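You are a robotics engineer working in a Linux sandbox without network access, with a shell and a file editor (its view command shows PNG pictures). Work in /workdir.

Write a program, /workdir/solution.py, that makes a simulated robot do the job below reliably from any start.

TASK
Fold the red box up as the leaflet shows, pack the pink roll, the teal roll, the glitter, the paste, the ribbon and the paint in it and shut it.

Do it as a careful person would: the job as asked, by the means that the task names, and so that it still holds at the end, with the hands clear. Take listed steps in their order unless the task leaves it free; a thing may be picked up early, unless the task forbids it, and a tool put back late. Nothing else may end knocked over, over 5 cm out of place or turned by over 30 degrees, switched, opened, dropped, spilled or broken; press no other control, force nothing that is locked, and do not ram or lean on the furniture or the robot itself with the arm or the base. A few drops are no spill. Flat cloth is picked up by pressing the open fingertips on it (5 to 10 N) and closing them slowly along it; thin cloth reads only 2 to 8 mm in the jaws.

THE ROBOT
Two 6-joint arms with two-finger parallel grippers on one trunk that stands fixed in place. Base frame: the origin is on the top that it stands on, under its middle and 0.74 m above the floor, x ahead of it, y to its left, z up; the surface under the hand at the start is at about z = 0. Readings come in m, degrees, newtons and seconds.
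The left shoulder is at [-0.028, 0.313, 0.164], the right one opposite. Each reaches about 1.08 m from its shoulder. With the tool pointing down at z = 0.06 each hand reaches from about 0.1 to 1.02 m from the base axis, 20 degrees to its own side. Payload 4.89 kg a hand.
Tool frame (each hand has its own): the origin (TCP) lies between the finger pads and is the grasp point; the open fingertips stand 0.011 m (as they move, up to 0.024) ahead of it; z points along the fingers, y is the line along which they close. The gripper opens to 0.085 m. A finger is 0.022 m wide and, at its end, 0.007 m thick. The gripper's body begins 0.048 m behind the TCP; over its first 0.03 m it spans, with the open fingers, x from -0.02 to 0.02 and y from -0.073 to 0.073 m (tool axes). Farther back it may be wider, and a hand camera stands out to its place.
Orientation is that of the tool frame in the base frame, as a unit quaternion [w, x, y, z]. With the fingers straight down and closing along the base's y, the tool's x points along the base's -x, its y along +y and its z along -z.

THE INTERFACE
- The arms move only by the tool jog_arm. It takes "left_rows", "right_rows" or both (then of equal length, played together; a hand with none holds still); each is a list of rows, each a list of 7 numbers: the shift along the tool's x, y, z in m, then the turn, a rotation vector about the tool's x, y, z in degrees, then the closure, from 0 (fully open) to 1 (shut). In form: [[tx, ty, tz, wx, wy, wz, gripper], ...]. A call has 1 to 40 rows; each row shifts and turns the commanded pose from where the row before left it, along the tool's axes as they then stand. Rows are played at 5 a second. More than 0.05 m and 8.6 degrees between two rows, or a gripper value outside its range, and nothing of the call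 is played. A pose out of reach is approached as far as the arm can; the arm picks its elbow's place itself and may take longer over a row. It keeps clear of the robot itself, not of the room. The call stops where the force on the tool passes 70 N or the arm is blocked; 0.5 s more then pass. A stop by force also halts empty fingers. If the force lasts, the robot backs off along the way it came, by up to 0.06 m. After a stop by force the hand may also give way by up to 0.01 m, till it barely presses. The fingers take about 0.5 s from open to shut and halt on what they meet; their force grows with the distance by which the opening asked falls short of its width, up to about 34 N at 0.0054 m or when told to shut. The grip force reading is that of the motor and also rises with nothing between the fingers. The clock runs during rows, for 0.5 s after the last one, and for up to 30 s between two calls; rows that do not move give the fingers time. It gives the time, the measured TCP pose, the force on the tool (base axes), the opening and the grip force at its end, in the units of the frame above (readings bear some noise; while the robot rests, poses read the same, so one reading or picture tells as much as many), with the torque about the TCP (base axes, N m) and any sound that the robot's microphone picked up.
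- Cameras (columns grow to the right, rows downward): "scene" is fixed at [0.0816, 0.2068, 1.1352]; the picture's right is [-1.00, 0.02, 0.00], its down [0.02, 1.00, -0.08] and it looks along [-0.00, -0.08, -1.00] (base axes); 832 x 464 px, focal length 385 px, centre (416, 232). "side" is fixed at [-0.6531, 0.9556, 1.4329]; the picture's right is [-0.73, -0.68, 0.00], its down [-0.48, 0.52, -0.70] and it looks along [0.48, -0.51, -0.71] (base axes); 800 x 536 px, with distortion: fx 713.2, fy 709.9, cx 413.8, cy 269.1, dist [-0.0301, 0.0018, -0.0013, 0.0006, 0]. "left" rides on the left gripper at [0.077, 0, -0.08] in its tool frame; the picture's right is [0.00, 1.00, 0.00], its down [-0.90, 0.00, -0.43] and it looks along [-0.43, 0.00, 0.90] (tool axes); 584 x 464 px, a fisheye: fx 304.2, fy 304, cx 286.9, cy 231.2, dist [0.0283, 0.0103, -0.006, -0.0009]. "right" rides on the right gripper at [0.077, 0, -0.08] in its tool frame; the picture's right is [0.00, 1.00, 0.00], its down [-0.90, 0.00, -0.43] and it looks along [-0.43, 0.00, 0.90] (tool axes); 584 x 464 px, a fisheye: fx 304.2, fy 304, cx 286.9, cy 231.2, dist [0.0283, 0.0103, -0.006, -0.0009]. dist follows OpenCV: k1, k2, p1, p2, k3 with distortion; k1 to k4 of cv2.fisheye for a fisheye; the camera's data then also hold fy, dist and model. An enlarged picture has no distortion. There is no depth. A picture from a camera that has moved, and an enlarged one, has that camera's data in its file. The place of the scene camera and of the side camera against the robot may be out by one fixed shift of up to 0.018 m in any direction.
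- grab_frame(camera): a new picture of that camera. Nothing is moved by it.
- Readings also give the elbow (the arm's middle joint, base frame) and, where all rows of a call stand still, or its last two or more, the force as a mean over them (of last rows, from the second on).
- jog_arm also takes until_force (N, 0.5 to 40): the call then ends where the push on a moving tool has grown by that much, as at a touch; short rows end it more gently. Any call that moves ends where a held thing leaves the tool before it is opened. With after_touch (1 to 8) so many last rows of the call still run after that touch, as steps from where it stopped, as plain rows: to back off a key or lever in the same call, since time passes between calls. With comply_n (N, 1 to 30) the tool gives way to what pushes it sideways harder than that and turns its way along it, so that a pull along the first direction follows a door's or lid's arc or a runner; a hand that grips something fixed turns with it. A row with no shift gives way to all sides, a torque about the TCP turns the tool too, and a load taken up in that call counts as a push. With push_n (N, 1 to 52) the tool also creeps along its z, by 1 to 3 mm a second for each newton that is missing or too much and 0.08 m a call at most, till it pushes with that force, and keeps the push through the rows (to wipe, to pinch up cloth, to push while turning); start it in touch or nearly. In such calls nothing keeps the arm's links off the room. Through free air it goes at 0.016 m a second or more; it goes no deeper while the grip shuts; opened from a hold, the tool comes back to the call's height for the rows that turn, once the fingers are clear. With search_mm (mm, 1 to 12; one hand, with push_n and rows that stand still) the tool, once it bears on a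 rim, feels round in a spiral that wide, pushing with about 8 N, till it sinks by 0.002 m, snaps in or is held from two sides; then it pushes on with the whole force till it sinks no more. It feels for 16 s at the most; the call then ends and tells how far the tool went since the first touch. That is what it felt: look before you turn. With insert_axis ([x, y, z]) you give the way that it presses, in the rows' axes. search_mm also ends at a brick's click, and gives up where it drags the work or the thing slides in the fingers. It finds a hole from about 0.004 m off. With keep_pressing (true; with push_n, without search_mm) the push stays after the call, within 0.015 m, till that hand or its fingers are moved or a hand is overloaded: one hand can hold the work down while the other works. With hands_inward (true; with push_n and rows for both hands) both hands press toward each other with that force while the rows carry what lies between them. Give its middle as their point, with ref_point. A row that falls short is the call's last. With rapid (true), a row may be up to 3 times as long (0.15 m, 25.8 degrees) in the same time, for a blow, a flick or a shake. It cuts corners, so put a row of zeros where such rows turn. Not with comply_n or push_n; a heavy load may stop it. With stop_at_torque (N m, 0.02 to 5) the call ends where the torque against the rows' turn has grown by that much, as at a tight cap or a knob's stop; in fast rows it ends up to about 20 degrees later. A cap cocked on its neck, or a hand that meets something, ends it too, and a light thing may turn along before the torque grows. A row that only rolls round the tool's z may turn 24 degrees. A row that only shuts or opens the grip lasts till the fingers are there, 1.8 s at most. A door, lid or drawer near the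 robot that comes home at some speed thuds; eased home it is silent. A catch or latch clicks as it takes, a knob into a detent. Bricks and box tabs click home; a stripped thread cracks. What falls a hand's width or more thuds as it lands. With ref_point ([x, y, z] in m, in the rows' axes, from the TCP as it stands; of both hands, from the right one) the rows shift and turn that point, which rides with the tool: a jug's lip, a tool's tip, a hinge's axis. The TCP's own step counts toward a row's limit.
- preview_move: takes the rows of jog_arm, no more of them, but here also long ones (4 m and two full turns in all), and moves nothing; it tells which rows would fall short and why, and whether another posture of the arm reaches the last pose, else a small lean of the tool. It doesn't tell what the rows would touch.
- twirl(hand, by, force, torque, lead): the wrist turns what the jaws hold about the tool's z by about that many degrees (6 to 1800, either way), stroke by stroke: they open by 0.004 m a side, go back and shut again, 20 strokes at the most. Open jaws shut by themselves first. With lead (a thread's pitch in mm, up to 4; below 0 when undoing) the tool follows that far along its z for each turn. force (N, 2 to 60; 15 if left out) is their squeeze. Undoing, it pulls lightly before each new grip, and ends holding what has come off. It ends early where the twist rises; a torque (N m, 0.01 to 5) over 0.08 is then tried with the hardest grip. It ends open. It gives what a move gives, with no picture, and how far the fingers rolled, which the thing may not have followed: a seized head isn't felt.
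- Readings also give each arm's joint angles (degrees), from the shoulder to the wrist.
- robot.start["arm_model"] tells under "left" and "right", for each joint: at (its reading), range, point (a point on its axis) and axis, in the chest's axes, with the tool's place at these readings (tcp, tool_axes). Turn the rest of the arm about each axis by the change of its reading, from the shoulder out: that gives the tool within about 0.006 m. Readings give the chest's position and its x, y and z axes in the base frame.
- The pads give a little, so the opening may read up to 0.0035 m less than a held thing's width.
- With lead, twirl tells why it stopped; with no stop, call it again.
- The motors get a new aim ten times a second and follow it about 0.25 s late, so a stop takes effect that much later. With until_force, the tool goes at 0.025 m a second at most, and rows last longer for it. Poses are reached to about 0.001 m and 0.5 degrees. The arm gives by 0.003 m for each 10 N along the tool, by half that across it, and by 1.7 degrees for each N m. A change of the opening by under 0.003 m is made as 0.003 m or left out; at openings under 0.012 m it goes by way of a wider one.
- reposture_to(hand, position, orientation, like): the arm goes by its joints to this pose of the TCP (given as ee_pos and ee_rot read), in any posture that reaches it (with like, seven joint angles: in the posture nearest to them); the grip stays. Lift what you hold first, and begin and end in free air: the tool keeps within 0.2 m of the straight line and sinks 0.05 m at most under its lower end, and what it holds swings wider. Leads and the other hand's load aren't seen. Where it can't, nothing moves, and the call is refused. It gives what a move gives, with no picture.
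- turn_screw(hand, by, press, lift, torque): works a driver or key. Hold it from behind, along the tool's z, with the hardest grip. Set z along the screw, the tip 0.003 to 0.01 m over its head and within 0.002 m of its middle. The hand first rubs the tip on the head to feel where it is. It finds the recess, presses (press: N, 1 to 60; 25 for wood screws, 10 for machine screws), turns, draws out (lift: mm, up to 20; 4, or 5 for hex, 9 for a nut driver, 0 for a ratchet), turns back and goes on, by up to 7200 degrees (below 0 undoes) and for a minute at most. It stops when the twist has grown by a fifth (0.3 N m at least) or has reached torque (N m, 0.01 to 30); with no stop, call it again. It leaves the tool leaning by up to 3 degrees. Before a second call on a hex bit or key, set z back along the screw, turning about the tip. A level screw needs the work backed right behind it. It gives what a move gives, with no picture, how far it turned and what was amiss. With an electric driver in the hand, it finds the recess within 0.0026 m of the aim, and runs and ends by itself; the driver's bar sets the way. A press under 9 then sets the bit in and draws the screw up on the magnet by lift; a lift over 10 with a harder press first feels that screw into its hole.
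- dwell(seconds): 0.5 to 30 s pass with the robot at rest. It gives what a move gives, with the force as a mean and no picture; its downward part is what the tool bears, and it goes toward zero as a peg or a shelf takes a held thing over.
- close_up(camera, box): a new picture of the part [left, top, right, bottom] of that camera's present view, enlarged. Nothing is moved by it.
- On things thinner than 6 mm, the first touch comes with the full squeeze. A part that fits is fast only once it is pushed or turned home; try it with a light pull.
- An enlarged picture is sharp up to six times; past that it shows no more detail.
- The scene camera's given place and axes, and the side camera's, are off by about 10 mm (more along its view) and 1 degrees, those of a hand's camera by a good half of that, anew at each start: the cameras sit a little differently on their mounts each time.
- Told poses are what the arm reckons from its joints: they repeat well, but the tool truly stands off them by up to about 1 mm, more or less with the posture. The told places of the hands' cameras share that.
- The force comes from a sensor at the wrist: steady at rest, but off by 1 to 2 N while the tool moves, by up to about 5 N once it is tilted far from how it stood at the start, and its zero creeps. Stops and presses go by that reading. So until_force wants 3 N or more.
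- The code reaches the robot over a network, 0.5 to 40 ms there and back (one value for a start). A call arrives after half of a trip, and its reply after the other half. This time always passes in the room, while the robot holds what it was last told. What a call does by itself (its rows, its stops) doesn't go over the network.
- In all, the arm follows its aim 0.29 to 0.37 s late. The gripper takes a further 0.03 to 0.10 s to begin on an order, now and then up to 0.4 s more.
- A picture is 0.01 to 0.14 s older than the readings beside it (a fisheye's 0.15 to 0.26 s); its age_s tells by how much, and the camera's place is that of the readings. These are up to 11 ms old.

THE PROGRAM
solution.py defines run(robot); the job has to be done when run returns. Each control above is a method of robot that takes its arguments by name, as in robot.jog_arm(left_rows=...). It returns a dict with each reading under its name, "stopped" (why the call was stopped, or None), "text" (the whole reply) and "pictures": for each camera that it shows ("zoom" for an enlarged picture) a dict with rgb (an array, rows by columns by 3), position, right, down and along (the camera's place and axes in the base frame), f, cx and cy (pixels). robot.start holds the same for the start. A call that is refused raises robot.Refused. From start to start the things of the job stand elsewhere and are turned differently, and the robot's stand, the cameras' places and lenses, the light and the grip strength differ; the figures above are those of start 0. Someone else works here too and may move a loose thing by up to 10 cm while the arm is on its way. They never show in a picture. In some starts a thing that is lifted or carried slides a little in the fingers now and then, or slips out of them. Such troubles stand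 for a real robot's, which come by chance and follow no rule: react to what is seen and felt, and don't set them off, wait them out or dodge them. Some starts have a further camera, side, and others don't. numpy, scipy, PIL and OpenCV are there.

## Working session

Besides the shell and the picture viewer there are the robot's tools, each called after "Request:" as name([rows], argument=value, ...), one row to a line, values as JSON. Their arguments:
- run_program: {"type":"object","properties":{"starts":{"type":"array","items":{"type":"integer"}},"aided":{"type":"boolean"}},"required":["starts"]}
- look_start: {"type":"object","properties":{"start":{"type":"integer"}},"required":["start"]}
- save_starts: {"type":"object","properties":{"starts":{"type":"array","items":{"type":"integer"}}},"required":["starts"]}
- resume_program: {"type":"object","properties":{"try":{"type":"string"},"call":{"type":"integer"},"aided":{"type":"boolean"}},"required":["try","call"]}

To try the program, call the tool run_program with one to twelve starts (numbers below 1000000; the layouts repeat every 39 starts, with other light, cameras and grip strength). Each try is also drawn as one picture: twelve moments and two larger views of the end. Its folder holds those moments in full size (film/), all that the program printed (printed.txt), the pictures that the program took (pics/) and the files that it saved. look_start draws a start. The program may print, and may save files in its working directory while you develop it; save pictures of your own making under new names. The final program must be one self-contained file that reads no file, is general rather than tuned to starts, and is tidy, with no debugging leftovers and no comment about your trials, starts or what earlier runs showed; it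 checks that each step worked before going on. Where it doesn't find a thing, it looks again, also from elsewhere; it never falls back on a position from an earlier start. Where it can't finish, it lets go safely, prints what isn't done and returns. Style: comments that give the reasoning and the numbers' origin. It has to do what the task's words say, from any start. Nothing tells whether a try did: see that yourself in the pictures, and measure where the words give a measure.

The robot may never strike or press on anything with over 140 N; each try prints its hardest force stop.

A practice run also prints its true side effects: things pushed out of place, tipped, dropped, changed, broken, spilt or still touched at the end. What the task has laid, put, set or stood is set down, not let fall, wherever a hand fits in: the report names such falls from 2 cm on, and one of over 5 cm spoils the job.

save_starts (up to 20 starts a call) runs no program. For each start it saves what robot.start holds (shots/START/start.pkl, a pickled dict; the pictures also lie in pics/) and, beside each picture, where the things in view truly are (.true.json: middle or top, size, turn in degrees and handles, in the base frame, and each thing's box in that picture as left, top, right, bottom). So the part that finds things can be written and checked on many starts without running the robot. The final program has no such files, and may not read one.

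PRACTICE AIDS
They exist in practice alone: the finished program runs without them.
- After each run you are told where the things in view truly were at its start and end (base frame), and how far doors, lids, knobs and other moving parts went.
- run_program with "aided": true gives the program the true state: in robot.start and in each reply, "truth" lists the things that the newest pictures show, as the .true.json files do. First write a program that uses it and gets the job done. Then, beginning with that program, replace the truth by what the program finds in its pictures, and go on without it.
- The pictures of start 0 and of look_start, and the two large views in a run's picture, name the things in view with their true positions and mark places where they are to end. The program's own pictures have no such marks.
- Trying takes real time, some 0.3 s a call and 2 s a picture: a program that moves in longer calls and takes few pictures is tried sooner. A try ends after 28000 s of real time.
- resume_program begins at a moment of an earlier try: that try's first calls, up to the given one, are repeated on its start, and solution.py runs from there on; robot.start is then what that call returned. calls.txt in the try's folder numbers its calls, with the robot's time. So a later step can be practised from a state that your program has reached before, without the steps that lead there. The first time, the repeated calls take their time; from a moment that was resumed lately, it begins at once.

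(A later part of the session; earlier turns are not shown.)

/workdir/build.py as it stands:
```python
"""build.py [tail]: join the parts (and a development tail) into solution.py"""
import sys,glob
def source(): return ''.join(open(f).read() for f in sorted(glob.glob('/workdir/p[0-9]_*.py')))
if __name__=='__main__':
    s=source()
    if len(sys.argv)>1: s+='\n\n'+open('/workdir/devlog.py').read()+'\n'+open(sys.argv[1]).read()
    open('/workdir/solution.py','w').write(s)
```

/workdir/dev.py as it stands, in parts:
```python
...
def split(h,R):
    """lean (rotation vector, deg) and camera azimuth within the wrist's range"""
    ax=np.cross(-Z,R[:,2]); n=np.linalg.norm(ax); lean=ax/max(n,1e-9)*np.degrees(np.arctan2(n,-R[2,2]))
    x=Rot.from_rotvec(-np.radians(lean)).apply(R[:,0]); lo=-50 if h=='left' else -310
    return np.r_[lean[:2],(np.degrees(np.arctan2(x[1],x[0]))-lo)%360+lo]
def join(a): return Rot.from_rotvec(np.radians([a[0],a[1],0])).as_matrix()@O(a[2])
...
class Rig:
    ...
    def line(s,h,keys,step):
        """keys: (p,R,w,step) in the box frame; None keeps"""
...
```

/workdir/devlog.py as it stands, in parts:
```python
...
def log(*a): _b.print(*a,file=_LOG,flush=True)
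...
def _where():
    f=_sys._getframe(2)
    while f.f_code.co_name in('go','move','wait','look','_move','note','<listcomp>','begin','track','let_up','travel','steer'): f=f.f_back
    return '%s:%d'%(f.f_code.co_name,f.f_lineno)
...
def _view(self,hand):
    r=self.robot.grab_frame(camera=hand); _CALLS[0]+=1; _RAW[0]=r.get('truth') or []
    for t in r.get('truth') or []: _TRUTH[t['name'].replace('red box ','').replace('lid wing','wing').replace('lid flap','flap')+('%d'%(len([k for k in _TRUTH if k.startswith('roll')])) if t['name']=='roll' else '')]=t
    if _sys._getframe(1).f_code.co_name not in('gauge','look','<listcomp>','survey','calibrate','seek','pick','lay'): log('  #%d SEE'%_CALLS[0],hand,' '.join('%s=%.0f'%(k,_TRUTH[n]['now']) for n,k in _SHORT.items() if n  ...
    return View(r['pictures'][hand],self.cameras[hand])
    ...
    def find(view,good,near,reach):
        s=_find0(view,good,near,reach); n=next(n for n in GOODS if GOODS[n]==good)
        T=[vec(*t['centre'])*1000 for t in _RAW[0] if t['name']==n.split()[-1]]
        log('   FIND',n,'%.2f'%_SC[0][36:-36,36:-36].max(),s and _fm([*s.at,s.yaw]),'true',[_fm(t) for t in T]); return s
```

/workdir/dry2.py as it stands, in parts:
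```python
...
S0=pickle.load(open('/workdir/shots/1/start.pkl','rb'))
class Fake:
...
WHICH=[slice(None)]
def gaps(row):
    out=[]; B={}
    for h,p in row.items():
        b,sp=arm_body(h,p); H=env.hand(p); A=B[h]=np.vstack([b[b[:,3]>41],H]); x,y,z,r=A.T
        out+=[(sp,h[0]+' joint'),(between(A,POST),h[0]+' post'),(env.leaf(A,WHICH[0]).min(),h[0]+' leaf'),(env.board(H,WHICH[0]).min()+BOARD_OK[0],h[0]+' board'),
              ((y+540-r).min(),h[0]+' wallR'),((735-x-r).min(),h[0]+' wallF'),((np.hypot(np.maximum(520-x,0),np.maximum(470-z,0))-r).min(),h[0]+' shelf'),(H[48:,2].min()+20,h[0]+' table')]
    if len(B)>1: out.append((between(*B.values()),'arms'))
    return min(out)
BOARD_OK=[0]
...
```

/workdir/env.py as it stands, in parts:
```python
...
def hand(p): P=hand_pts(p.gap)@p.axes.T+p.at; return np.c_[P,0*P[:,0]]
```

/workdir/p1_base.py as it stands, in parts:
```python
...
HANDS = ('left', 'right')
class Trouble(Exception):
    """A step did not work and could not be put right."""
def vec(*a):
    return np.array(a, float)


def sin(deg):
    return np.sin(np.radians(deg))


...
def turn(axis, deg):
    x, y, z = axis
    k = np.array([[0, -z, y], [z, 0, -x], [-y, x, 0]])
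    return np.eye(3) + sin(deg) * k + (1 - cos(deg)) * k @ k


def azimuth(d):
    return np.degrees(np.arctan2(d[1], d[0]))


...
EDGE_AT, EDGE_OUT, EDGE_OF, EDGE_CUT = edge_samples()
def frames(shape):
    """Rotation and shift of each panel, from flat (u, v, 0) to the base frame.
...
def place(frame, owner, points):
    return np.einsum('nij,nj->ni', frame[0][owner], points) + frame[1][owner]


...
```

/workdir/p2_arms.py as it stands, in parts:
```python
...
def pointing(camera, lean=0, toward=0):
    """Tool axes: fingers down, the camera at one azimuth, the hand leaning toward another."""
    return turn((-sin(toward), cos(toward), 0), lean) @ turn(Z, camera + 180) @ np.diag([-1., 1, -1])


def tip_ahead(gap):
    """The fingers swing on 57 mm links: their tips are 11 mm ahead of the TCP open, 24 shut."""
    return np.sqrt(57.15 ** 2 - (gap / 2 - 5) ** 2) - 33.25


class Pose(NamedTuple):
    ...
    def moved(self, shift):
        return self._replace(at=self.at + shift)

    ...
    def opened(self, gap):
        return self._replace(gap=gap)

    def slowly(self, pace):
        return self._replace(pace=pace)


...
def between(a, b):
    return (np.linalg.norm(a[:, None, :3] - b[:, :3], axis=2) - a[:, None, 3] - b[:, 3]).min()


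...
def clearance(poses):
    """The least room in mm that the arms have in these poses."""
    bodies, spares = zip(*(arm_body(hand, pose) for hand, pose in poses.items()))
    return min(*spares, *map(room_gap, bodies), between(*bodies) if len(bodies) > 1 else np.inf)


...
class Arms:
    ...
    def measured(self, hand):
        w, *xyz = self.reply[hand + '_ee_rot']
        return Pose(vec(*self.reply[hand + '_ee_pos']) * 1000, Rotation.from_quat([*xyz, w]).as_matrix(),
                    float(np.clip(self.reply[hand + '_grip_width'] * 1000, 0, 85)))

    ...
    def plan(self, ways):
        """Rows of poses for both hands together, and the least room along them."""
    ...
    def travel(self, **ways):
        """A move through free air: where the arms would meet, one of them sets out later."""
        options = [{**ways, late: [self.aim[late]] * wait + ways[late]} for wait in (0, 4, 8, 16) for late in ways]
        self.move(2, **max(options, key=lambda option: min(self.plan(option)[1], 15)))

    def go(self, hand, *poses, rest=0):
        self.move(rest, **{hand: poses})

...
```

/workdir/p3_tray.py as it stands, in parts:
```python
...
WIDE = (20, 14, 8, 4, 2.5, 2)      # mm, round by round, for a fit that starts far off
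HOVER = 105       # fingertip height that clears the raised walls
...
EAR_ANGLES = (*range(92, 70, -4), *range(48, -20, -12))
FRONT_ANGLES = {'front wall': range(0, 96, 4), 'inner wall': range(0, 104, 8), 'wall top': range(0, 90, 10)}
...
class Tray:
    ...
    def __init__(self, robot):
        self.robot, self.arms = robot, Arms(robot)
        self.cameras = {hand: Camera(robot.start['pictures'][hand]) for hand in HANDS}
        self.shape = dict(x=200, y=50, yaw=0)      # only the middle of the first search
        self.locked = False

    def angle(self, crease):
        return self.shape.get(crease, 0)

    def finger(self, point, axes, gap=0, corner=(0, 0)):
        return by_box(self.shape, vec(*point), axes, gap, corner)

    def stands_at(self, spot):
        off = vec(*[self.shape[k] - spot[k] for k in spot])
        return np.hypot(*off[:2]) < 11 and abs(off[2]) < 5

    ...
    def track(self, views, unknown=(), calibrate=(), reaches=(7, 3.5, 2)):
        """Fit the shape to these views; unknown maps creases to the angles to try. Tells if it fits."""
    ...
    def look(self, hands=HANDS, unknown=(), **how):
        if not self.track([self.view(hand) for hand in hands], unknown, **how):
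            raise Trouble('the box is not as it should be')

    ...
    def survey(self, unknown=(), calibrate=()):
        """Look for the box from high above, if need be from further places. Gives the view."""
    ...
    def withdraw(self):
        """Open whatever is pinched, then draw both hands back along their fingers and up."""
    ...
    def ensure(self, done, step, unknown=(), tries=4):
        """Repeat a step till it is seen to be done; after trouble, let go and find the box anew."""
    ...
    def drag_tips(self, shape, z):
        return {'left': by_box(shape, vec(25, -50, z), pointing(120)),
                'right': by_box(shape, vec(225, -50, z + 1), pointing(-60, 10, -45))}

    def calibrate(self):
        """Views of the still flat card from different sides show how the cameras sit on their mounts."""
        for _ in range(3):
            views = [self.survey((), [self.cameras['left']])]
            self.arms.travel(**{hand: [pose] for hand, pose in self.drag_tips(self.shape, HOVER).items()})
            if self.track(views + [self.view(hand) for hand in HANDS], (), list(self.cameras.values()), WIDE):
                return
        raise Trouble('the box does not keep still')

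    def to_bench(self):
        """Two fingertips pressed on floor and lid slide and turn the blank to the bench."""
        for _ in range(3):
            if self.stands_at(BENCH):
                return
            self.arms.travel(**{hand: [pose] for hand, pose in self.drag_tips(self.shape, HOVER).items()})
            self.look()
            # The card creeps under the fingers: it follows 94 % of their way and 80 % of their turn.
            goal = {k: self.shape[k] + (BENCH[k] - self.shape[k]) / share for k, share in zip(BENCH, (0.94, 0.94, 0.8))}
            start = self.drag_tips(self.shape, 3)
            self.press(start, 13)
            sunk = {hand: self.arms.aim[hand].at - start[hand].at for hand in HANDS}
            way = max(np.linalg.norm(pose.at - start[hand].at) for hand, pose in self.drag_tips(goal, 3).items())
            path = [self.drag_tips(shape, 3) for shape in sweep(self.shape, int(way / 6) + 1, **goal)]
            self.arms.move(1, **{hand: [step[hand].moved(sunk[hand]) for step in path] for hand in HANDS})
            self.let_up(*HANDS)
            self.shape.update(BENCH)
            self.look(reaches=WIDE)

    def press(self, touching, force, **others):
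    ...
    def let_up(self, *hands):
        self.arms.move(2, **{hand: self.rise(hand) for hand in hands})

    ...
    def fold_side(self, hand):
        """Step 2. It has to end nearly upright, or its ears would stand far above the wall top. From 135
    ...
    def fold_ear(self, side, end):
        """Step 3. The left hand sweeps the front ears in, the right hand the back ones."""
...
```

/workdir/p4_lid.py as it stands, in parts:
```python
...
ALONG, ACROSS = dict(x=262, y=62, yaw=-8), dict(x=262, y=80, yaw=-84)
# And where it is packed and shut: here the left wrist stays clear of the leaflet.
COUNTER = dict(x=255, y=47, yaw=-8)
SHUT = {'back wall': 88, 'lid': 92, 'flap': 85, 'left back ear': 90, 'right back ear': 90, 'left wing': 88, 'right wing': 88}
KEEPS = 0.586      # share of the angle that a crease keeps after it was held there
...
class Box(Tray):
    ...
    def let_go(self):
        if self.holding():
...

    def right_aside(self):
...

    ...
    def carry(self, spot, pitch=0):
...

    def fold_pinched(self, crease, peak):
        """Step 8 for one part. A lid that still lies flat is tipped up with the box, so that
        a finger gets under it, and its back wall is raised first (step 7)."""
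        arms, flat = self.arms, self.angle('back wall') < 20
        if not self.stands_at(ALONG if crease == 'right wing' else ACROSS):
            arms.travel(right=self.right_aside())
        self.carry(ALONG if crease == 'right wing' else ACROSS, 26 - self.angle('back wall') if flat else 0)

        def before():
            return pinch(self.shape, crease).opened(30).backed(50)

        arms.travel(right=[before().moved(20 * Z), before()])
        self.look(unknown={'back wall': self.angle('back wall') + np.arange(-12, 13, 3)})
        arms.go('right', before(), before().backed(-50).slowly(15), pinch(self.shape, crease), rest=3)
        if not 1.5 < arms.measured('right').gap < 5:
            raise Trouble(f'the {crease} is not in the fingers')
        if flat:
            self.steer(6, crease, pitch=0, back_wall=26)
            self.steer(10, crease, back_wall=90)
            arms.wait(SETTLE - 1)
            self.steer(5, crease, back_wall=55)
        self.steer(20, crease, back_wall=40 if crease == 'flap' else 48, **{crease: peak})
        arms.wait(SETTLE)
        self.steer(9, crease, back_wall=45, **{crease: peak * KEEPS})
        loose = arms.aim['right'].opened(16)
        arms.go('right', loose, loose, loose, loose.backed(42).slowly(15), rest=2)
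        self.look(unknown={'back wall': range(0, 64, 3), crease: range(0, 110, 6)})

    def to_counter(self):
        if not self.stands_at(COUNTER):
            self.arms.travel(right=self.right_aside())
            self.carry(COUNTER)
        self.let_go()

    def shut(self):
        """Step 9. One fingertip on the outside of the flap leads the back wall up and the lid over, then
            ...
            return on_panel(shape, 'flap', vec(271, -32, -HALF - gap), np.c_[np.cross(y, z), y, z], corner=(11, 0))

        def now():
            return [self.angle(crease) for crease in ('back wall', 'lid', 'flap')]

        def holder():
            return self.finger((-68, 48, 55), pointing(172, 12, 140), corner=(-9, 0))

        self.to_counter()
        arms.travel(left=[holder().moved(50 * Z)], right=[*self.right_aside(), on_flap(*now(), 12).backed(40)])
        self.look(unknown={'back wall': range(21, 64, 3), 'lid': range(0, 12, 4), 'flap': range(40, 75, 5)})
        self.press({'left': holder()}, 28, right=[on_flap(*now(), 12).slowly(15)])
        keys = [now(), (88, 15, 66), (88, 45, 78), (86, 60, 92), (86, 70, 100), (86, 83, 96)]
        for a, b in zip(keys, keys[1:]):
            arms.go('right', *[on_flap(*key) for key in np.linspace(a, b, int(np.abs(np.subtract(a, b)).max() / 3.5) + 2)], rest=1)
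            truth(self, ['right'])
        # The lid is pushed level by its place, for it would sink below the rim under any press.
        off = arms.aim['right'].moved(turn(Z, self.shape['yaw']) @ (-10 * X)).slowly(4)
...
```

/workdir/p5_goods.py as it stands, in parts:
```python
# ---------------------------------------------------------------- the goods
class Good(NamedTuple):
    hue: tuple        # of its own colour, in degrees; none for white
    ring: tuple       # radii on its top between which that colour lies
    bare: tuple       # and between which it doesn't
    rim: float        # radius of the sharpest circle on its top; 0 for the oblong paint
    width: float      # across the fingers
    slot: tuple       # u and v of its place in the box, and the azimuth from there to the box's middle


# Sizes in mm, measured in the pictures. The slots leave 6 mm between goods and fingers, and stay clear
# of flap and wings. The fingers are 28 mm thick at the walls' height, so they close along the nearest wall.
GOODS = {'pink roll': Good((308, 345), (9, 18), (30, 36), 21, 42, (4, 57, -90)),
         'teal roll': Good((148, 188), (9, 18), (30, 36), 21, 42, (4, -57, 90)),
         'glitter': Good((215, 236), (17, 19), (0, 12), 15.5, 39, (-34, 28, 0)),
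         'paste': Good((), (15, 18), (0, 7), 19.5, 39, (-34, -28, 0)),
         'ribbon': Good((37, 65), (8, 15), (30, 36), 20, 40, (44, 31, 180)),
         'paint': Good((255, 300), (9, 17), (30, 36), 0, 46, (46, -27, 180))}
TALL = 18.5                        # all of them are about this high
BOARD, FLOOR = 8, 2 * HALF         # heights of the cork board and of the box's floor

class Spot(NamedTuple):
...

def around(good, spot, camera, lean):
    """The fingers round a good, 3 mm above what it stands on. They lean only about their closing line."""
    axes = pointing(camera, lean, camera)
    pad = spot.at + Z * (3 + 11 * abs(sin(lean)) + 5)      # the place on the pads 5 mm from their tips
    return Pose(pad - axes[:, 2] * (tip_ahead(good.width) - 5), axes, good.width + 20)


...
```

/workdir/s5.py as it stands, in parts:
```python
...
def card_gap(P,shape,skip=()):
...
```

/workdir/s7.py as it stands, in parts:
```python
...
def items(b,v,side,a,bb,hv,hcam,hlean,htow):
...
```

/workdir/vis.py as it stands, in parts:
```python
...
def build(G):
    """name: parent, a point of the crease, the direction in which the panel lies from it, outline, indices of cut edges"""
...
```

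```bash
cd /workdir && python3 - <<'E'
s=open('p4_lid.py').read()
s=s.replace("""# And where it is packed and shut: here the left wrist stays clear of the leaflet.
COUNTER = dict(x=255, y=47, yaw=-8)
""","")
s=s.replace("""    def to_counter(self):
        if not self.stands_at(COUNTER):
            self.arms.travel(right=self.right_aside())
            self.carry(COUNTER)
        self.let_go()
""","""    def bring(self, spot):
        if not self.stands_at(spot):
            self.arms.travel(right=self.right_aside())
            self.carry(spot)
""")
s=s.replace("""        if not self.stands_at(ALONG if crease == 'right wing' else ACROSS):
            arms.travel(right=self.right_aside())
        self.carry(ALONG if crease == 'right wing' else ACROSS, 26 - self.angle('back wall') if flat else 0)
""","""        self.bring(spot := ALONG if crease == 'right wing' else ACROSS)
        self.carry(spot, 26 - self.angle('back wall') if flat else 0)
""")
s=s.replace("""        self.to_counter()
""","""        self.bring(ALONG)
        self.let_go()
""")
s=s.replace("""        self.let_up(*HANDS)
        self.shape.update(SHUT)
""","""        self.let_up(*HANDS)
        arms.go('right', Pose(arms.aim['right'].at + vec(60, -60, 40), pointing(-40)))      # upright first, for the wall is near
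        self.shape.update(SHUT)
""")
open('p4_lid.py','w').write(s)

s=open('p5_goods.py').read()
a=s.index("class Good(NamedTuple)"); b=s.index("TALL =")
s=s[:a]+'''class Good(NamedTuple):
    hue: tuple        # of its own colour, in degrees; none for white
    ring: tuple       # radii on its top between which that colour lies
    bare: tuple       # and between which it doesn't
    rim: float        # radius of the sharpest circle on its top; 0 for the oblong paint
    width: float      # across the fingers
    slot: tuple       # u and v of its place in the box, and the azimuth from there to the box's middle
    leans: tuple      # of the hand toward that middle, at which the wrist clears the leaflet


# Sizes in mm, measured in the pictures. The slots leave 6 mm between goods and fingers, and stay clear
# of flap and wings. The fingers are 28 mm thick at the walls' height, so they close along the nearest wall.
GOODS = {'pink roll': Good((308, 345), (9, 18), (30, 36), 21, 42, (4, 57, -90), (0, 11, 21)),
         'teal roll': Good((148, 188), (9, 18), (30, 36), 21, 42, (4, -57, 90), (0, 11, 21)),
         'glitter': Good((215, 236), (17, 19), (0, 12), 15.5, 39, (-34, 28, 0), (0, 11)),
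         'paste': Good((), (15, 18), (0, 7), 19.5, 39, (-34, -28, 0), (0, 11)),
         'ribbon': Good((37, 65), (8, 15), (30, 36), 20, 40, (44, 31, 180), (0, 11, 21)),
         'paint': Good((255, 300), (9, 17), (30, 36), 0, 46, (46, -27, 180), (11, 21))}
'''+s[b:]
a=s.index("def around(")
s=s[:a]+'''def around(good, spot, camera, lean, play=20):
    """The fingers round a good, 3 mm above what it stands on. They lean only about their closing line."""
    axes = pointing(camera, lean, camera)
    pad = spot.at + Z * (3 + 11 * abs(sin(lean)) + 5)      # the place on the pads 5 mm from their tips
    return Pose(pad - axes[:, 2] * (tip_ahead(good.width) - 5), axes, good.width + play)


# The right arm waits turned far to the left, or its shoulder would overhang the goods.
WAITING = Pose(vec(474, -15, 320), pointing(-130, 25, 142))
ABOVE = 75 * Z      # from a grip up to where the good clears the walls


class Job(Box):
    """The left hand packs the goods."""

    def __init__(self, robot):
        super().__init__(robot)
        self.spots = {}

    def on_floor(self, u, v):
        return vec(self.shape['x'], self.shape['y'], FLOOR) + turn(Z, self.shape['yaw']) @ vec(u, v, 0)

    def slot(self, name):
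        return Spot(self.on_floor(*GOODS[name].slot[:2]), 0)

    def packed(self, name):
        return name in self.spots and np.linalg.norm((self.spots[name].at - self.slot(name).at)[:2]) < 9

    def clear(self):
        """The way up for the left hand, if it is still among the things."""
        aim = self.arms.aim['left']
        return [aim.moved(Z * (85 - aim.at[2])).slowly(23)] if aim.at[2] < 75 else []

    def spy(self, pose, names, near, reach):
        self.arms.travel(left=[*self.clear(), pose], right=[WAITING])
        view = self.view('left')
        for name in names:
            if spot := find(view, GOODS[name], near, reach):
                self.spots[name] = spot

    def seek(self, name):
        """Look over the table for all goods whose places are not known, from further places if this one is missing."""
        for at, camera in ((vec(180, -40, 265), 182), (vec(125, -65, 270), 42), (vec(210, 70, 260), 0)):
            if name not in self.spots:
                self.spy(Pose(at, pointing(camera), 85), GOODS.keys() - self.spots.keys(), vec(190, -60), 280)
        if name not in self.spots:
            raise Trouble(f'the {name} is not to be seen')

    def inspect(self, name):
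        """Look into the box with the camera right above it, for this good and for those packed before."""
        axes = pointing(azimuth(self.arms.aim['left'].axes[:, 0]))
        names = [name, *filter(self.packed, GOODS)]
        self.spots = {n: spot for n, spot in self.spots.items() if n not in names}
        self.spy(Pose(self.on_floor(0, 0) + 130 * Z - 50 * axes[:, 0], axes, 70), names, self.on_floor(0, 0), 100)

    def grip_for(self, name):
        """The camera's azimuth, the lean and the fingers' play with the most room for picking this good up.

        In the box the hand may lean only toward the middle, which settles the camera's azimuth there."""
        good, spot = GOODS[name], self.spots[name]
        card = place(frames(self.shape), EDGE_OF, EDGE_AT)
        card = np.vstack([card] + [card[EDGE_OF == 0] + z * Z for z in (17, 34)])      # edges, and the walls' faces
        things = np.vstack([np.c_[card, 0 * card[:, 0]]] + [[*(s.at + 12 * Z), 24] for n, s in self.spots.items() if n != name])
        options = []
        for camera in np.arange(-45, 290, 15) if good.rim else (spot.yaw + 90) % 180 + vec(-180, 0, 180):
            for lean, way in [(sign * lean, way) for lean in good.leans for sign, way in ((1, 0), (-1, 180))]:
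                pose = around(good, spot, camera, lean)
                reach = min(30, *(clearance({'left': p, 'right': WAITING}) for p in (pose, pose.moved(ABOVE))))
                laid = (self.shape['yaw'] + good.slot[2] + way + 50) % 360 - 50
                for play in (20, 9):
                    fingers = np.array([[*pose.at + pose.axes @ vec(0, side * ((good.width + play) / 2 + out), ahead), 11]
                                        for side in (1, -1) for out, ahead in ((-2, 10), (8, -10), (20, -30))])
                    worth = min(reach, 4 * between(fingers, things)) + play - abs(lean) / 4 - abs(laid - camera) / 30
                    options += [(worth, camera, lean, play, laid)] * (-50 < camera < 310)
        return max(options)[1:]

    def gripping(self, name):
        return self.arms.aim['left'].gap == 0 and abs(self.arms.measured('left').gap - GOODS[name].width + 1) < 5

    def set_down(self, name, grip):
        loose = grip.opened(GOODS[name].width + 7)
        self.arms.go('left', grip.moved(ABOVE).slowly(25), grip.moved(28 * Z).slowly(21), grip.moved(4 * Z).slowly(8),
                     grip.moved(-Z).slowly(2.5), grip, loose, loose, loose, loose.moved(30 * Z).slowly(15), loose.moved(ABOVE))

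    def pack(self, name):
        arms, good = self.arms, GOODS[name]
        self.bring(ALONG)
        self.let_go()
        self.seek(name)
        camera, lean, play, laid = self.grip_for(name)
        planned = self.spots.pop(name)
        self.spy(around(good, planned, camera, lean, play).moved(ABOVE), [name], planned.at, 120)
        spot = self.spots.get(name)
        # A good that was moved meanwhile needs a new plan.
        if not spot or np.linalg.norm(spot.at - planned.at) > 15 or abs(twist := (spot.yaw - planned.yaw + 90) % 180 - 90) > 10:
            return
        del self.spots[name]
        grip = around(good, spot, camera + twist, lean, play)
        arms.go('left', grip.moved(30 * Z).slowly(30), grip.moved(6 * Z).slowly(12), grip.slowly(3), grip.opened(0), rest=2)
        if not self.gripping(name):
            return arms.go('left', grip, grip, grip.moved(ABOVE).slowly(23))
        try:
            arms.go('left', grip.opened(0).moved(ABOVE).slowly(23),
                    around(good, self.slot(name), laid, lean).opened(0).moved(ABOVE).slowly(25), rest=2)
            self.look()
            if not self.stands_at(ALONG) or not self.gripping(name):
                raise Trouble(f'the box has moved or the {name} is lost')
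            self.set_down(name, around(good, self.slot(name), laid, lean).opened(0))
        except Trouble:
            if self.gripping(name):      # back to where it came from, so that the hand is free
                arms.go('left', *self.clear())
                self.set_down(name, grip.opened(0))
            raise
        self.inspect(name)
'''
open('p5_goods.py','w').write(s)
open('p6_run.py','w').write('''

# ---------------------------------------------------------------- the job
def steps(job):
    """What is to be done, in the order of the leaflet and the task: its name, and the arguments of ensure."""
    def fold(crease, least, step, angles):
        return f'folding the {crease}', lambda: job.angle(crease) >= least, step, angles

    yield 'finding the box', lambda: job.calibrated, job.calibrate
    for side in HANDS:
        yield fold(side + ' side', 65, lambda: job.fold_side(side), {side + ' side': range(0, 95, 4)})
    for side, end in (('left', 'front'), ('right', 'front'), ('right', 'back'), ('left', 'back')):
        yield fold(f'{side} {end} ear', 60, lambda: job.fold_ear(side, end), {f'{side} {end} ear': EAR_ANGLES})
    yield 'locking the front wall', lambda: job.locked, job.roll_front, FRONT_ANGLES
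    # The wings have to stay square to the lid; the flap has to flare, so that it will bear on the front wall.
    for crease, peak, least in (('right wing', 150, 70), ('left wing', 150, 70), ('flap', 100, 42)):
        yield fold(crease, least, lambda: job.fold_pinched(crease, peak), {'back wall': range(0, 64, 3), crease: range(0, 110, 6)})
    # The second round finds nothing to do unless the last look into the box has missed a good.
    for name in 2 * [*GOODS]:
        yield f'packing the {name}', lambda: job.packed(name), lambda: job.pack(name), (), 8
    yield 'shutting the lid', lambda: job.angle('lid') > 84, job.shut, {'back wall': range(24, 92, 4), 'lid': range(0, 96, 6)}


def run(robot):
    job = Job(robot)
    todo = steps(job)
    for name, *step in todo:
        try:
            job.ensure(*step)
        except (Trouble, robot.Refused) as trouble:
            print(f'Not done: {name} ({trouble}), nor', ', '.join(dict.fromkeys(rest[0] for rest in todo)) or 'anything after it')
            try:
                job.withdraw()
            except (Trouble, robot.Refused) as trouble:
                print('The hands could not be drawn back:', trouble)
            return
    print('The box is folded, packed and shut.')
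''')
s=open('p3_tray.py').read()
s=s.replace("        self.locked = False\n","        self.calibrated = self.locked = False\n")
a=s.index("        for _ in range(3):\n            views = [self.survey("); b=s.index("    def to_bench")
s=s[:a]+'''        views = [self.survey((), [self.cameras['left']])]
        self.arms.travel(**{hand: [pose] for hand, pose in self.drag_tips(self.shape, HOVER).items()})
        self.calibrated = self.track(views + [self.view(hand) for hand in HANDS], (), list(self.cameras.values()), WIDE)

'''+s[b:]
open('p3_tray.py','w').write(s)
s=open('devlog.py').read()
s=s.replace("'seek','pick','lay')","'seek','spy')").replace("'travel','steer')","'travel','steer','spy','set_down')")
s+='''
_print0=_b.print
def print(*a): log('PRINT',*a); _print0(*a)
'''
open('devlog.py','w').write(s)
open('t0.py','w').write('')
E
cat > dry4.py <<'E'
from dry3 import *
import dry3
from s8 import at
G=Job.pack.__globals__
SH={**T,'left wing':84,'right wing':84,'back wall':36,'lid':5,'flap':56,**ALONG}
K=[0]; CUR=[0]; OUT=[]; IN=set()
def _find(view,good,near,reach):
    n=next(n for n in GOODS if GOODS[n]==good)
    if reach==100: return J[0].slot(n)
    return Spot(at(K[0],n.split()[0])+8*Z,env.BOARD[K[0]][2]+90)
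G['find']=_find; Job.gripping=lambda s,n:s.arms.aim['left'].gap==0
dry2.BOARD_OK[0]=99
def move(self,rest=0,**ways):
    rows,room=self.plan(ways); f=sys._getframe(1)
    while f.f_code.co_name in('go','travel','spy','set_down'): f=f.f_back
    w=min(((*gaps(r),i) for i,r in enumerate(rows))); c=min((*card_gap(env.hand(r['left']),J[0].shape,('floor',)),i) for i,r in enumerate(rows)); c2=min((*card_gap(env.hand(r['right']),J[0].shape),i) for i,r in enumerate(rows))
    OUT.append((CUR[0],f.f_code.co_name,f.f_lineno,len(rows),round(room),round(w[0]),w[1],round(c[0]),c[1],round(c2[0]))); self.aim=dict(rows[-1]); self.robot.t+=0.5+0.2*(len(rows)+rest)
Arms.move=move
for k in map(int,sys.argv[1:]):
    K[0]=k; dry2.WHICH[0]=slice(k,k+1); OUT.clear(); r=Fake(S0); j=J[0]=Job(r); j.shape=dict(SH)
    j.arms.aim={'left':j.finger((-67.5,5,120),pointing(90)),'right':Pose(vec(450,-260,150),pointing(-40))}
    _g=j.grip_for; GR=[]; j.grip_for=lambda n:(GR.append(tuple(map(round,g:=_g(n)))),g)[1]
    for n in GOODS: CUR[0]=n; j.pack(n); assert j.packed(n)
    if len(sys.argv)==2:
        for o in OUT: print(o)
    print(k,'%.0fs'%r.t,*GR,min(OUT,key=lambda o:o[4])[:5],min(OUT,key=lambda o:o[5])[5:7],min(OUT,key=lambda o:o[7])[7:9],flush=True)
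E
time python3 dry4.py 35; (python3 dry4.py 0 1 2 3 4 5 6 7 8 9 10 11 12 13 14 15 16 17 18 > /tmp/d1.txt & python3 dry4.py 19 20 21 22 23 24 25 26 27 28 29 30 31 32 33 34 36 37 38 > /tmp/d2.txt; wait); cat /tmp/d1.txt /tmp/d2.txt | sed 's/, /,/g'
```

```text
Traceback (most recent call last):
  File "/workdir/dry4.py", line 23, in <module>
    for n in GOODS: CUR[0]=n; j.pack(n); assert j.packed(n)
                              ~~~~~~^^^
  File "<string>", line 1150, in pack
  File "/workdir/dry4.py", line 22, in <lambda>
    _g=j.grip_for; GR=[]; j.grip_for=lambda n:(GR.append(tuple(map(round,g:=_g(n)))),g)[1]
                                                                            ~~^^^
  File "<string>", line 1134, in grip_for
TypeError: can't multiply sequence by non-int of type 'numpy.bool'

real	0m2.274s
user	0m1.634s
sys	0m0.218s
Traceback (most recent call last):
  File "/workdir/dry4.py", line 23, in <module>
    for n in GOODS: CUR[0]=n; j.pack(n); assert j.packed(n)
                              ~~~~~~^^^
  File "<string>", line 1150, in pack
  File "/workdir/dry4.py", line 22, in <lambda>
    _g=j.grip_for; GR=[]; j.grip_for=lambda n:(GR.append(tuple(map(round,g:=_g(n)))),g)[1]
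                                                                            ~~^^^
  File "<string>", line 1134, in grip_for
TypeError: can't multiply sequence by non-int of type 'numpy.bool'
Traceback (most recent call last):
  File "/workdir/dry4.py", line 23, in <module>
    for n in GOODS: CUR[0]=n; j.pack(n); assert j.packed(n)
                              ~~~~~~^^^
  File "<string>", line 1150, in pack
  File "/workdir/dry4.py", line 22, in <lambda>
    _g=j.grip_for; GR=[]; j.grip_for=lambda n:(GR.append(tuple(map(round,g:=_g(n)))),g)[1]
                                                                            ~~^^^
  File "<string>", line 1134, in grip_for
TypeError: can't multiply sequence by non-int of type 'numpy.bool'
```

```bash
cd /workdir && python3 - <<'E'
s=open('p5_goods.py').read()
s=s.replace("for camera in np.arange(-45, 290, 15) if good.rim else (spot.yaw + 90) % 180 + vec(-180, 0, 180):","for camera in np.arange(-45, 290, 15) if good.rim else (spot.yaw + vec(90, 270) + 50) % 360 - 50:")
s=s.replace("options += [(worth, camera, lean, play, laid)] * (-50 < camera < 310)","options.append((worth, camera, lean, play, laid))")
open('p5_goods.py','w').write(s)
E
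time python3 dry4.py 35; (python3 dry4.py 0 1 2 3 4 5 6 7 8 9 10 11 12 13 14 15 16 17 18 > /tmp/d1.txt & python3 dry4.py 19 20 21 22 23 24 25 26 27 28 29 30 31 32 33 34 36 37 38 > /tmp/d2.txt; wait); cat /tmp/d1.txt /tmp/d2.txt | sed 's/, /,/g'
```

```text
('pink roll', 'seek', 1105, 14, 42, 42, 'arms', 97, '/inner wall', 77)
('pink roll', 'pack', 1152, 9, 29, 29, 'arms', 100, '/front wall', 132)
('pink roll', 'pack', 1159, 7, 29, 29, 'l post', 115, '/wall top', 132)
('pink roll', 'pack', 1163, 18, 29, 26, 'l post', 26, '/inner wall', 132)
('pink roll', 'pack', 1168, 16, 39, 30, 'l table', 13, '/wall top', 132)
('pink roll', 'inspect', 1114, 3, 53, 53, 'r shelf', 49, '/inner wall', 132)
('teal roll', 'pack', 1152, 7, 39, 39, 'arms', 55, '/inner wall', 132)
('teal roll', 'pack', 1159, 7, 31, 31, 'l post', 124, '/right front ear', 132)
('teal roll', 'pack', 1163, 17, 33, 33, 'l post', 26, '/right side', 132)
('teal roll', 'pack', 1168, 16, 39, 27, 'l leaf', 13, '/wall top', 132)
('teal roll', 'inspect', 1114, 2, 53, 53, 'r shelf', 53, '/inner wall', 132)
('glitter', 'pack', 1152, 10, 43, 43, 'l post', 45, '/inner wall', 132)
('glitter', 'pack', 1159, 7, 33, 33, 'l post', 70, '/right front ear', 132)
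('glitter', 'pack', 1163, 15, 35, 35, 'l post', 26, '/inner wall', 132)
('glitter', 'pack', 1168, 16, 38, 30, 'l table', 6, '/left side', 132)
('glitter', 'inspect', 1114, 3, 47, 47, 'arms', 51, '/left side', 132)
('paste', 'pack', 1152, 8, 47, 47, 'arms', 51, '/right side', 132)
('paste', 'pack', 1159, 7, 43, 36, 'l table', 142, '/right front ear', 132)
('paste', 'pack', 1163, 16, 47, 47, 'arms', 26, '/inner wall', 132)
('paste', 'pack', 1168, 16, 38, 30, 'l table', 6, '/right side', 132)
('paste', 'inspect', 1114, 3, 47, 47, 'arms', 51, '/right side', 132)
('ribbon', 'pack', 1152, 6, 53, 53, 'r shelf', 47, '/right side', 132)
('ribbon', 'pack', 1159, 7, 43, 36, 'l table', 54, '/right front ear', 132)
('ribbon', 'pack', 1163, 15, 53, 44, 'l leaf', 27, '/right side', 132)
('ribbon', 'pack', 1168, 16, 38, 23, 'l leaf', 4, '/left side', 132)
('ribbon', 'inspect', 1114, 1, 47, 47, 'arms', 66, '/left back ear', 132)
('paint', 'pack', 1152, 7, 53, 53, 'r shelf', 52, '/right side', 132)
('paint', 'pack', 1159, 7, 44, 35, 'l table', 129, '/inner wall', 132)
('paint', 'pack', 1163, 15, 53, 53, 'r shelf', 26, '/right side', 132)
('paint', 'pack', 1168, 16, 39, 26, 'l leaf', 4, '/right side', 132)
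('paint', 'inspect', 1114, 2, 47, 47, 'arms', 54, '/right back ear', 132)
35 87s (120, -11, 20, 82) (45, 11, 20, 82) (165, 0, 20, 172) (165, 0, 20, 172) (165, 0, 20, 172) (182, 11, 20, 172) ('pink roll', 'pack', 1152, 9, 29) (23, 'l leaf') (4, '/left side')
0 88s (135,-21,20,82) (30,11,20,82) (165,0,20,172) (165,0,20,172) (165,0,20,172) (180,11,20,172) ('glitter','pack',1159,7,32) (29,'l table') (4,'/left side')
1 87s (120,-11,20,82) (60,11,20,82) (165,0,20,172) (165,0,20,172) (165,0,20,172) (181,11,20,172) ('teal roll','pack',1159,7,32) (29,'l table') (4,'/left side')
2 86s (135,-11,20,82) (75,11,20,82) (165,0,20,172) (165,0,20,172) (165,0,20,172) (193,11,20,172) ('teal roll','pack',1159,7,32) (28,'arms') (4,'/left side')
3 88s (135,-21,20,82) (30,11,20,82) (165,0,20,172) (165,0,20,172) (165,0,20,172) (180,11,20,172) ('glitter','pack',1159,7,32) (29,'l table') (4,'/left side')
4 86s (120,-11,20,82) (45,11,20,82) (165,0,20,172) (165,0,20,172) (165,0,20,172) (182,11,20,172) ('pink roll','pack',1159,7,38) (27,'l post') (4,'/left side')
5 88s (135,-21,20,82) (30,11,20,82) (165,0,20,172) (165,0,20,172) (165,0,20,172) (180,11,20,172) ('glitter','pack',1159,7,32) (29,'l table') (4,'/left side')
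6 87s (120,-11,20,82) (45,11,20,82) (165,0,20,172) (165,0,20,172) (165,0,20,172) (178,11,20,172) ('teal roll','pack',1159,7,33) (26,'l post') (4,'/left side')
7 87s (105,-11,20,82) (45,11,20,82) (165,0,20,172) (165,0,20,172) (165,0,20,172) (174,11,20,172) ('pink roll','pack',1159,7,31) (27,'l post') (4,'/left side')
8 86s (120,-11,20,82) (60,11,20,82) (165,0,20,172) (165,0,20,172) (165,0,20,172) (184,11,20,172) ('teal roll','pack',1159,7,35) (29,'l table') (4,'/left side')
9 87s (120,-11,20,82) (45,11,20,82) (165,0,20,172) (165,0,20,172) (165,0,20,172) (171,11,20,172) ('pink roll','pack',1159,7,30) (18,'l post') (4,'/left side')
10 86s (120,-11,20,82) (45,11,20,82) (165,0,20,172) (165,0,20,172) (165,0,20,172) (175,11,20,172) ('pink roll','pack',1159,7,32) (21,'l post') (4,'/left side')
11 87s (120,-11,20,82) (30,11,20,82) (165,0,20,172) (165,0,20,172) (165,0,20,172) (172,11,20,172) ('pink roll','pack',1159,7,31) (21,'l post') (4,'/left side')
12 88s (105,-11,20,82) (45,11,20,82) (165,0,20,172) (165,0,20,172) (165,0,20,172) (173,11,20,172) ('pink roll','pack',1159,7,31) (24,'l post') (4,'/left side')
13 87s (120,-11,20,82) (60,11,20,82) (165,0,20,172) (165,0,20,172) (165,0,20,172) (188,11,20,172) ('pink roll','pack',1152,9,30) (29,'l table') (4,'/left side')
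14 87s (120,-11,20,82) (45,11,20,82) (165,0,20,172) (165,0,20,172) (165,0,20,172) (180,11,20,172) ('pink roll','pack',1159,7,37) (28,'l post') (4,'/left side')
15 87s (120,-11,20,82) (60,11,20,82) (165,0,20,172) (165,0,20,172) (165,0,20,172) (175,11,20,172) ('teal roll','pack',1159,7,30) (26,'l post') (4,'/left side')
16 87s (135,-11,20,82) (30,11,20,82) (165,0,20,172) (165,0,20,172) (165,0,20,172) (167,11,20,172) ('teal roll','pack',1159,7,33) (23,'l post') (4,'/left side')
17 87s (135,-11,20,82) (30,11,20,82) (165,0,20,172) (165,0,20,172) (165,0,20,172) (176,11,20,172) ('pink roll','pack',1159,7,29) (24,'l post') (4,'/left side')
18 86s (135,-11,20,82) (60,11,20,82) (165,0,20,172) (165,0,20,172) (165,0,20,172) (191,11,20,172) ('glitter','pack',1159,7,30) (27,'l post') (4,'/left side')
19 86s (135,-11,20,82) (45,11,20,82) (165,0,20,172) (165,0,20,172) (165,0,20,172) (174,11,20,172) ('teal roll','pack',1159,7,33) (24,'l post') (4,'/left side')
20 86s (120,-11,20,82) (45,11,20,82) (165,0,20,172) (165,0,20,172) (165,0,20,172) (180,11,20,172) ('pink roll','pack',1159,7,32) (20,'l post') (4,'/left side')
21 88s (105,-11,20,82) (45,11,20,82) (165,0,20,172) (165,0,20,172) (165,0,20,172) (174,11,20,172) ('pink roll','pack',1159,7,30) (22,'l post') (4,'/left side')
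22 86s (150,-11,20,82) (30,11,20,82) (165,0,20,172) (165,0,20,172) (165,0,20,172) (168,11,20,172) ('teal roll','pack',1159,7,37) (27,'l post') (4,'/left side')
23 86s (135,-11,20,82) (60,11,20,82) (165,0,20,172) (165,0,20,172) (165,0,20,172) (191,11,20,172) ('glitter','pack',1159,7,29) (27,'l post') (4,'/left side')
24 87s (120,-21,20,82) (30,11,20,82) (165,0,20,172) (165,0,20,172) (165,0,20,172) (175,11,20,172) ('teal roll','pack',1159,7,31) (29,'l table') (4,'/left side')
25 86s (120,-11,20,82) (60,11,20,82) (165,0,20,172) (165,0,20,172) (165,0,20,172) (183,11,20,172) ('teal roll','pack',1159,7,38) (29,'l table') (4,'/left side')
26 86s (120,-11,20,82) (45,11,20,82) (165,0,20,172) (165,0,20,172) (165,0,20,172) (175,11,20,172) ('pink roll','pack',1159,7,33) (22,'l post') (4,'/left side')
27 87s (120,-11,20,82) (45,11,20,82) (165,0,20,172) (165,0,20,172) (165,0,20,172) (181,11,20,172) ('pink roll','pack',1159,7,34) (29,'l table') (4,'/left side')
28 88s (120,-21,20,82) (30,11,20,82) (165,0,20,172) (165,0,20,172) (165,0,20,172) (179,11,20,172) ('pink roll','pack',1152,10,31) (29,'l table') (4,'/left side')
29 88s (135,-21,20,82) (30,11,20,82) (165,0,20,172) (165,0,20,172) (165,0,20,172) (180,11,20,172) ('glitter','pack',1159,7,32) (29,'l table') (4,'/left side')
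30 86s (120,-11,20,82) (45,11,20,82) (165,0,20,172) (165,0,20,172) (165,0,20,172) (180,11,20,172) ('pink roll','pack',1159,7,36) (25,'l post') (4,'/left side')
31 86s (135,-11,20,82) (30,11,20,82) (165,0,20,172) (165,0,20,172) (165,0,20,172) (175,11,20,172) ('pink roll','pack',1159,7,33) (23,'l post') (4,'/left side')
32 86s (135,-11,20,82) (75,11,20,82) (165,0,20,172) (165,0,20,172) (165,0,20,172) (191,11,20,172) ('teal roll','pack',1159,7,38) (29,'l table') (4,'/left side')
33 87s (135,-11,20,82) (45,11,20,82) (165,0,20,172) (165,0,20,172) (165,0,20,172) (181,11,20,172) ('pink roll','pack',1159,7,30) (24,'l post') (4,'/left side')
34 86s (120,-11,20,82) (45,11,20,82) (165,0,20,172) (165,0,20,172) (165,0,20,172) (180,11,20,172) ('pink roll','pack',1159,7,30) (19,'l post') (4,'/left side')
36 88s (120,-11,20,82) (30,11,20,82) (165,0,20,172) (165,0,20,172) (165,0,20,172) (172,11,20,172) ('pink roll','pack',1159,7,32) (24,'l post') (4,'/left side')
37 87s (120,-11,20,82) (45,11,20,82) (165,0,20,172) (165,0,20,172) (165,0,20,172) (179,11,20,172) ('glitter','pack',1168,16,38) (29,'l table') (4,'/left side')
38 88s (135,-21,20,82) (30,11,20,82) (165,0,20,172) (165,0,20,172) (165,0,20,172) (180,11,20,172) ('glitter','pack',1159,7,32) (29,'l table') (4,'/left side')
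real	0m11.692s
user	0m11.322s
sys	0m0.454s
```

```bash
cd /workdir
python3 build.py t0.py && python3 -c "import solution"
```

```text
(no output)
```

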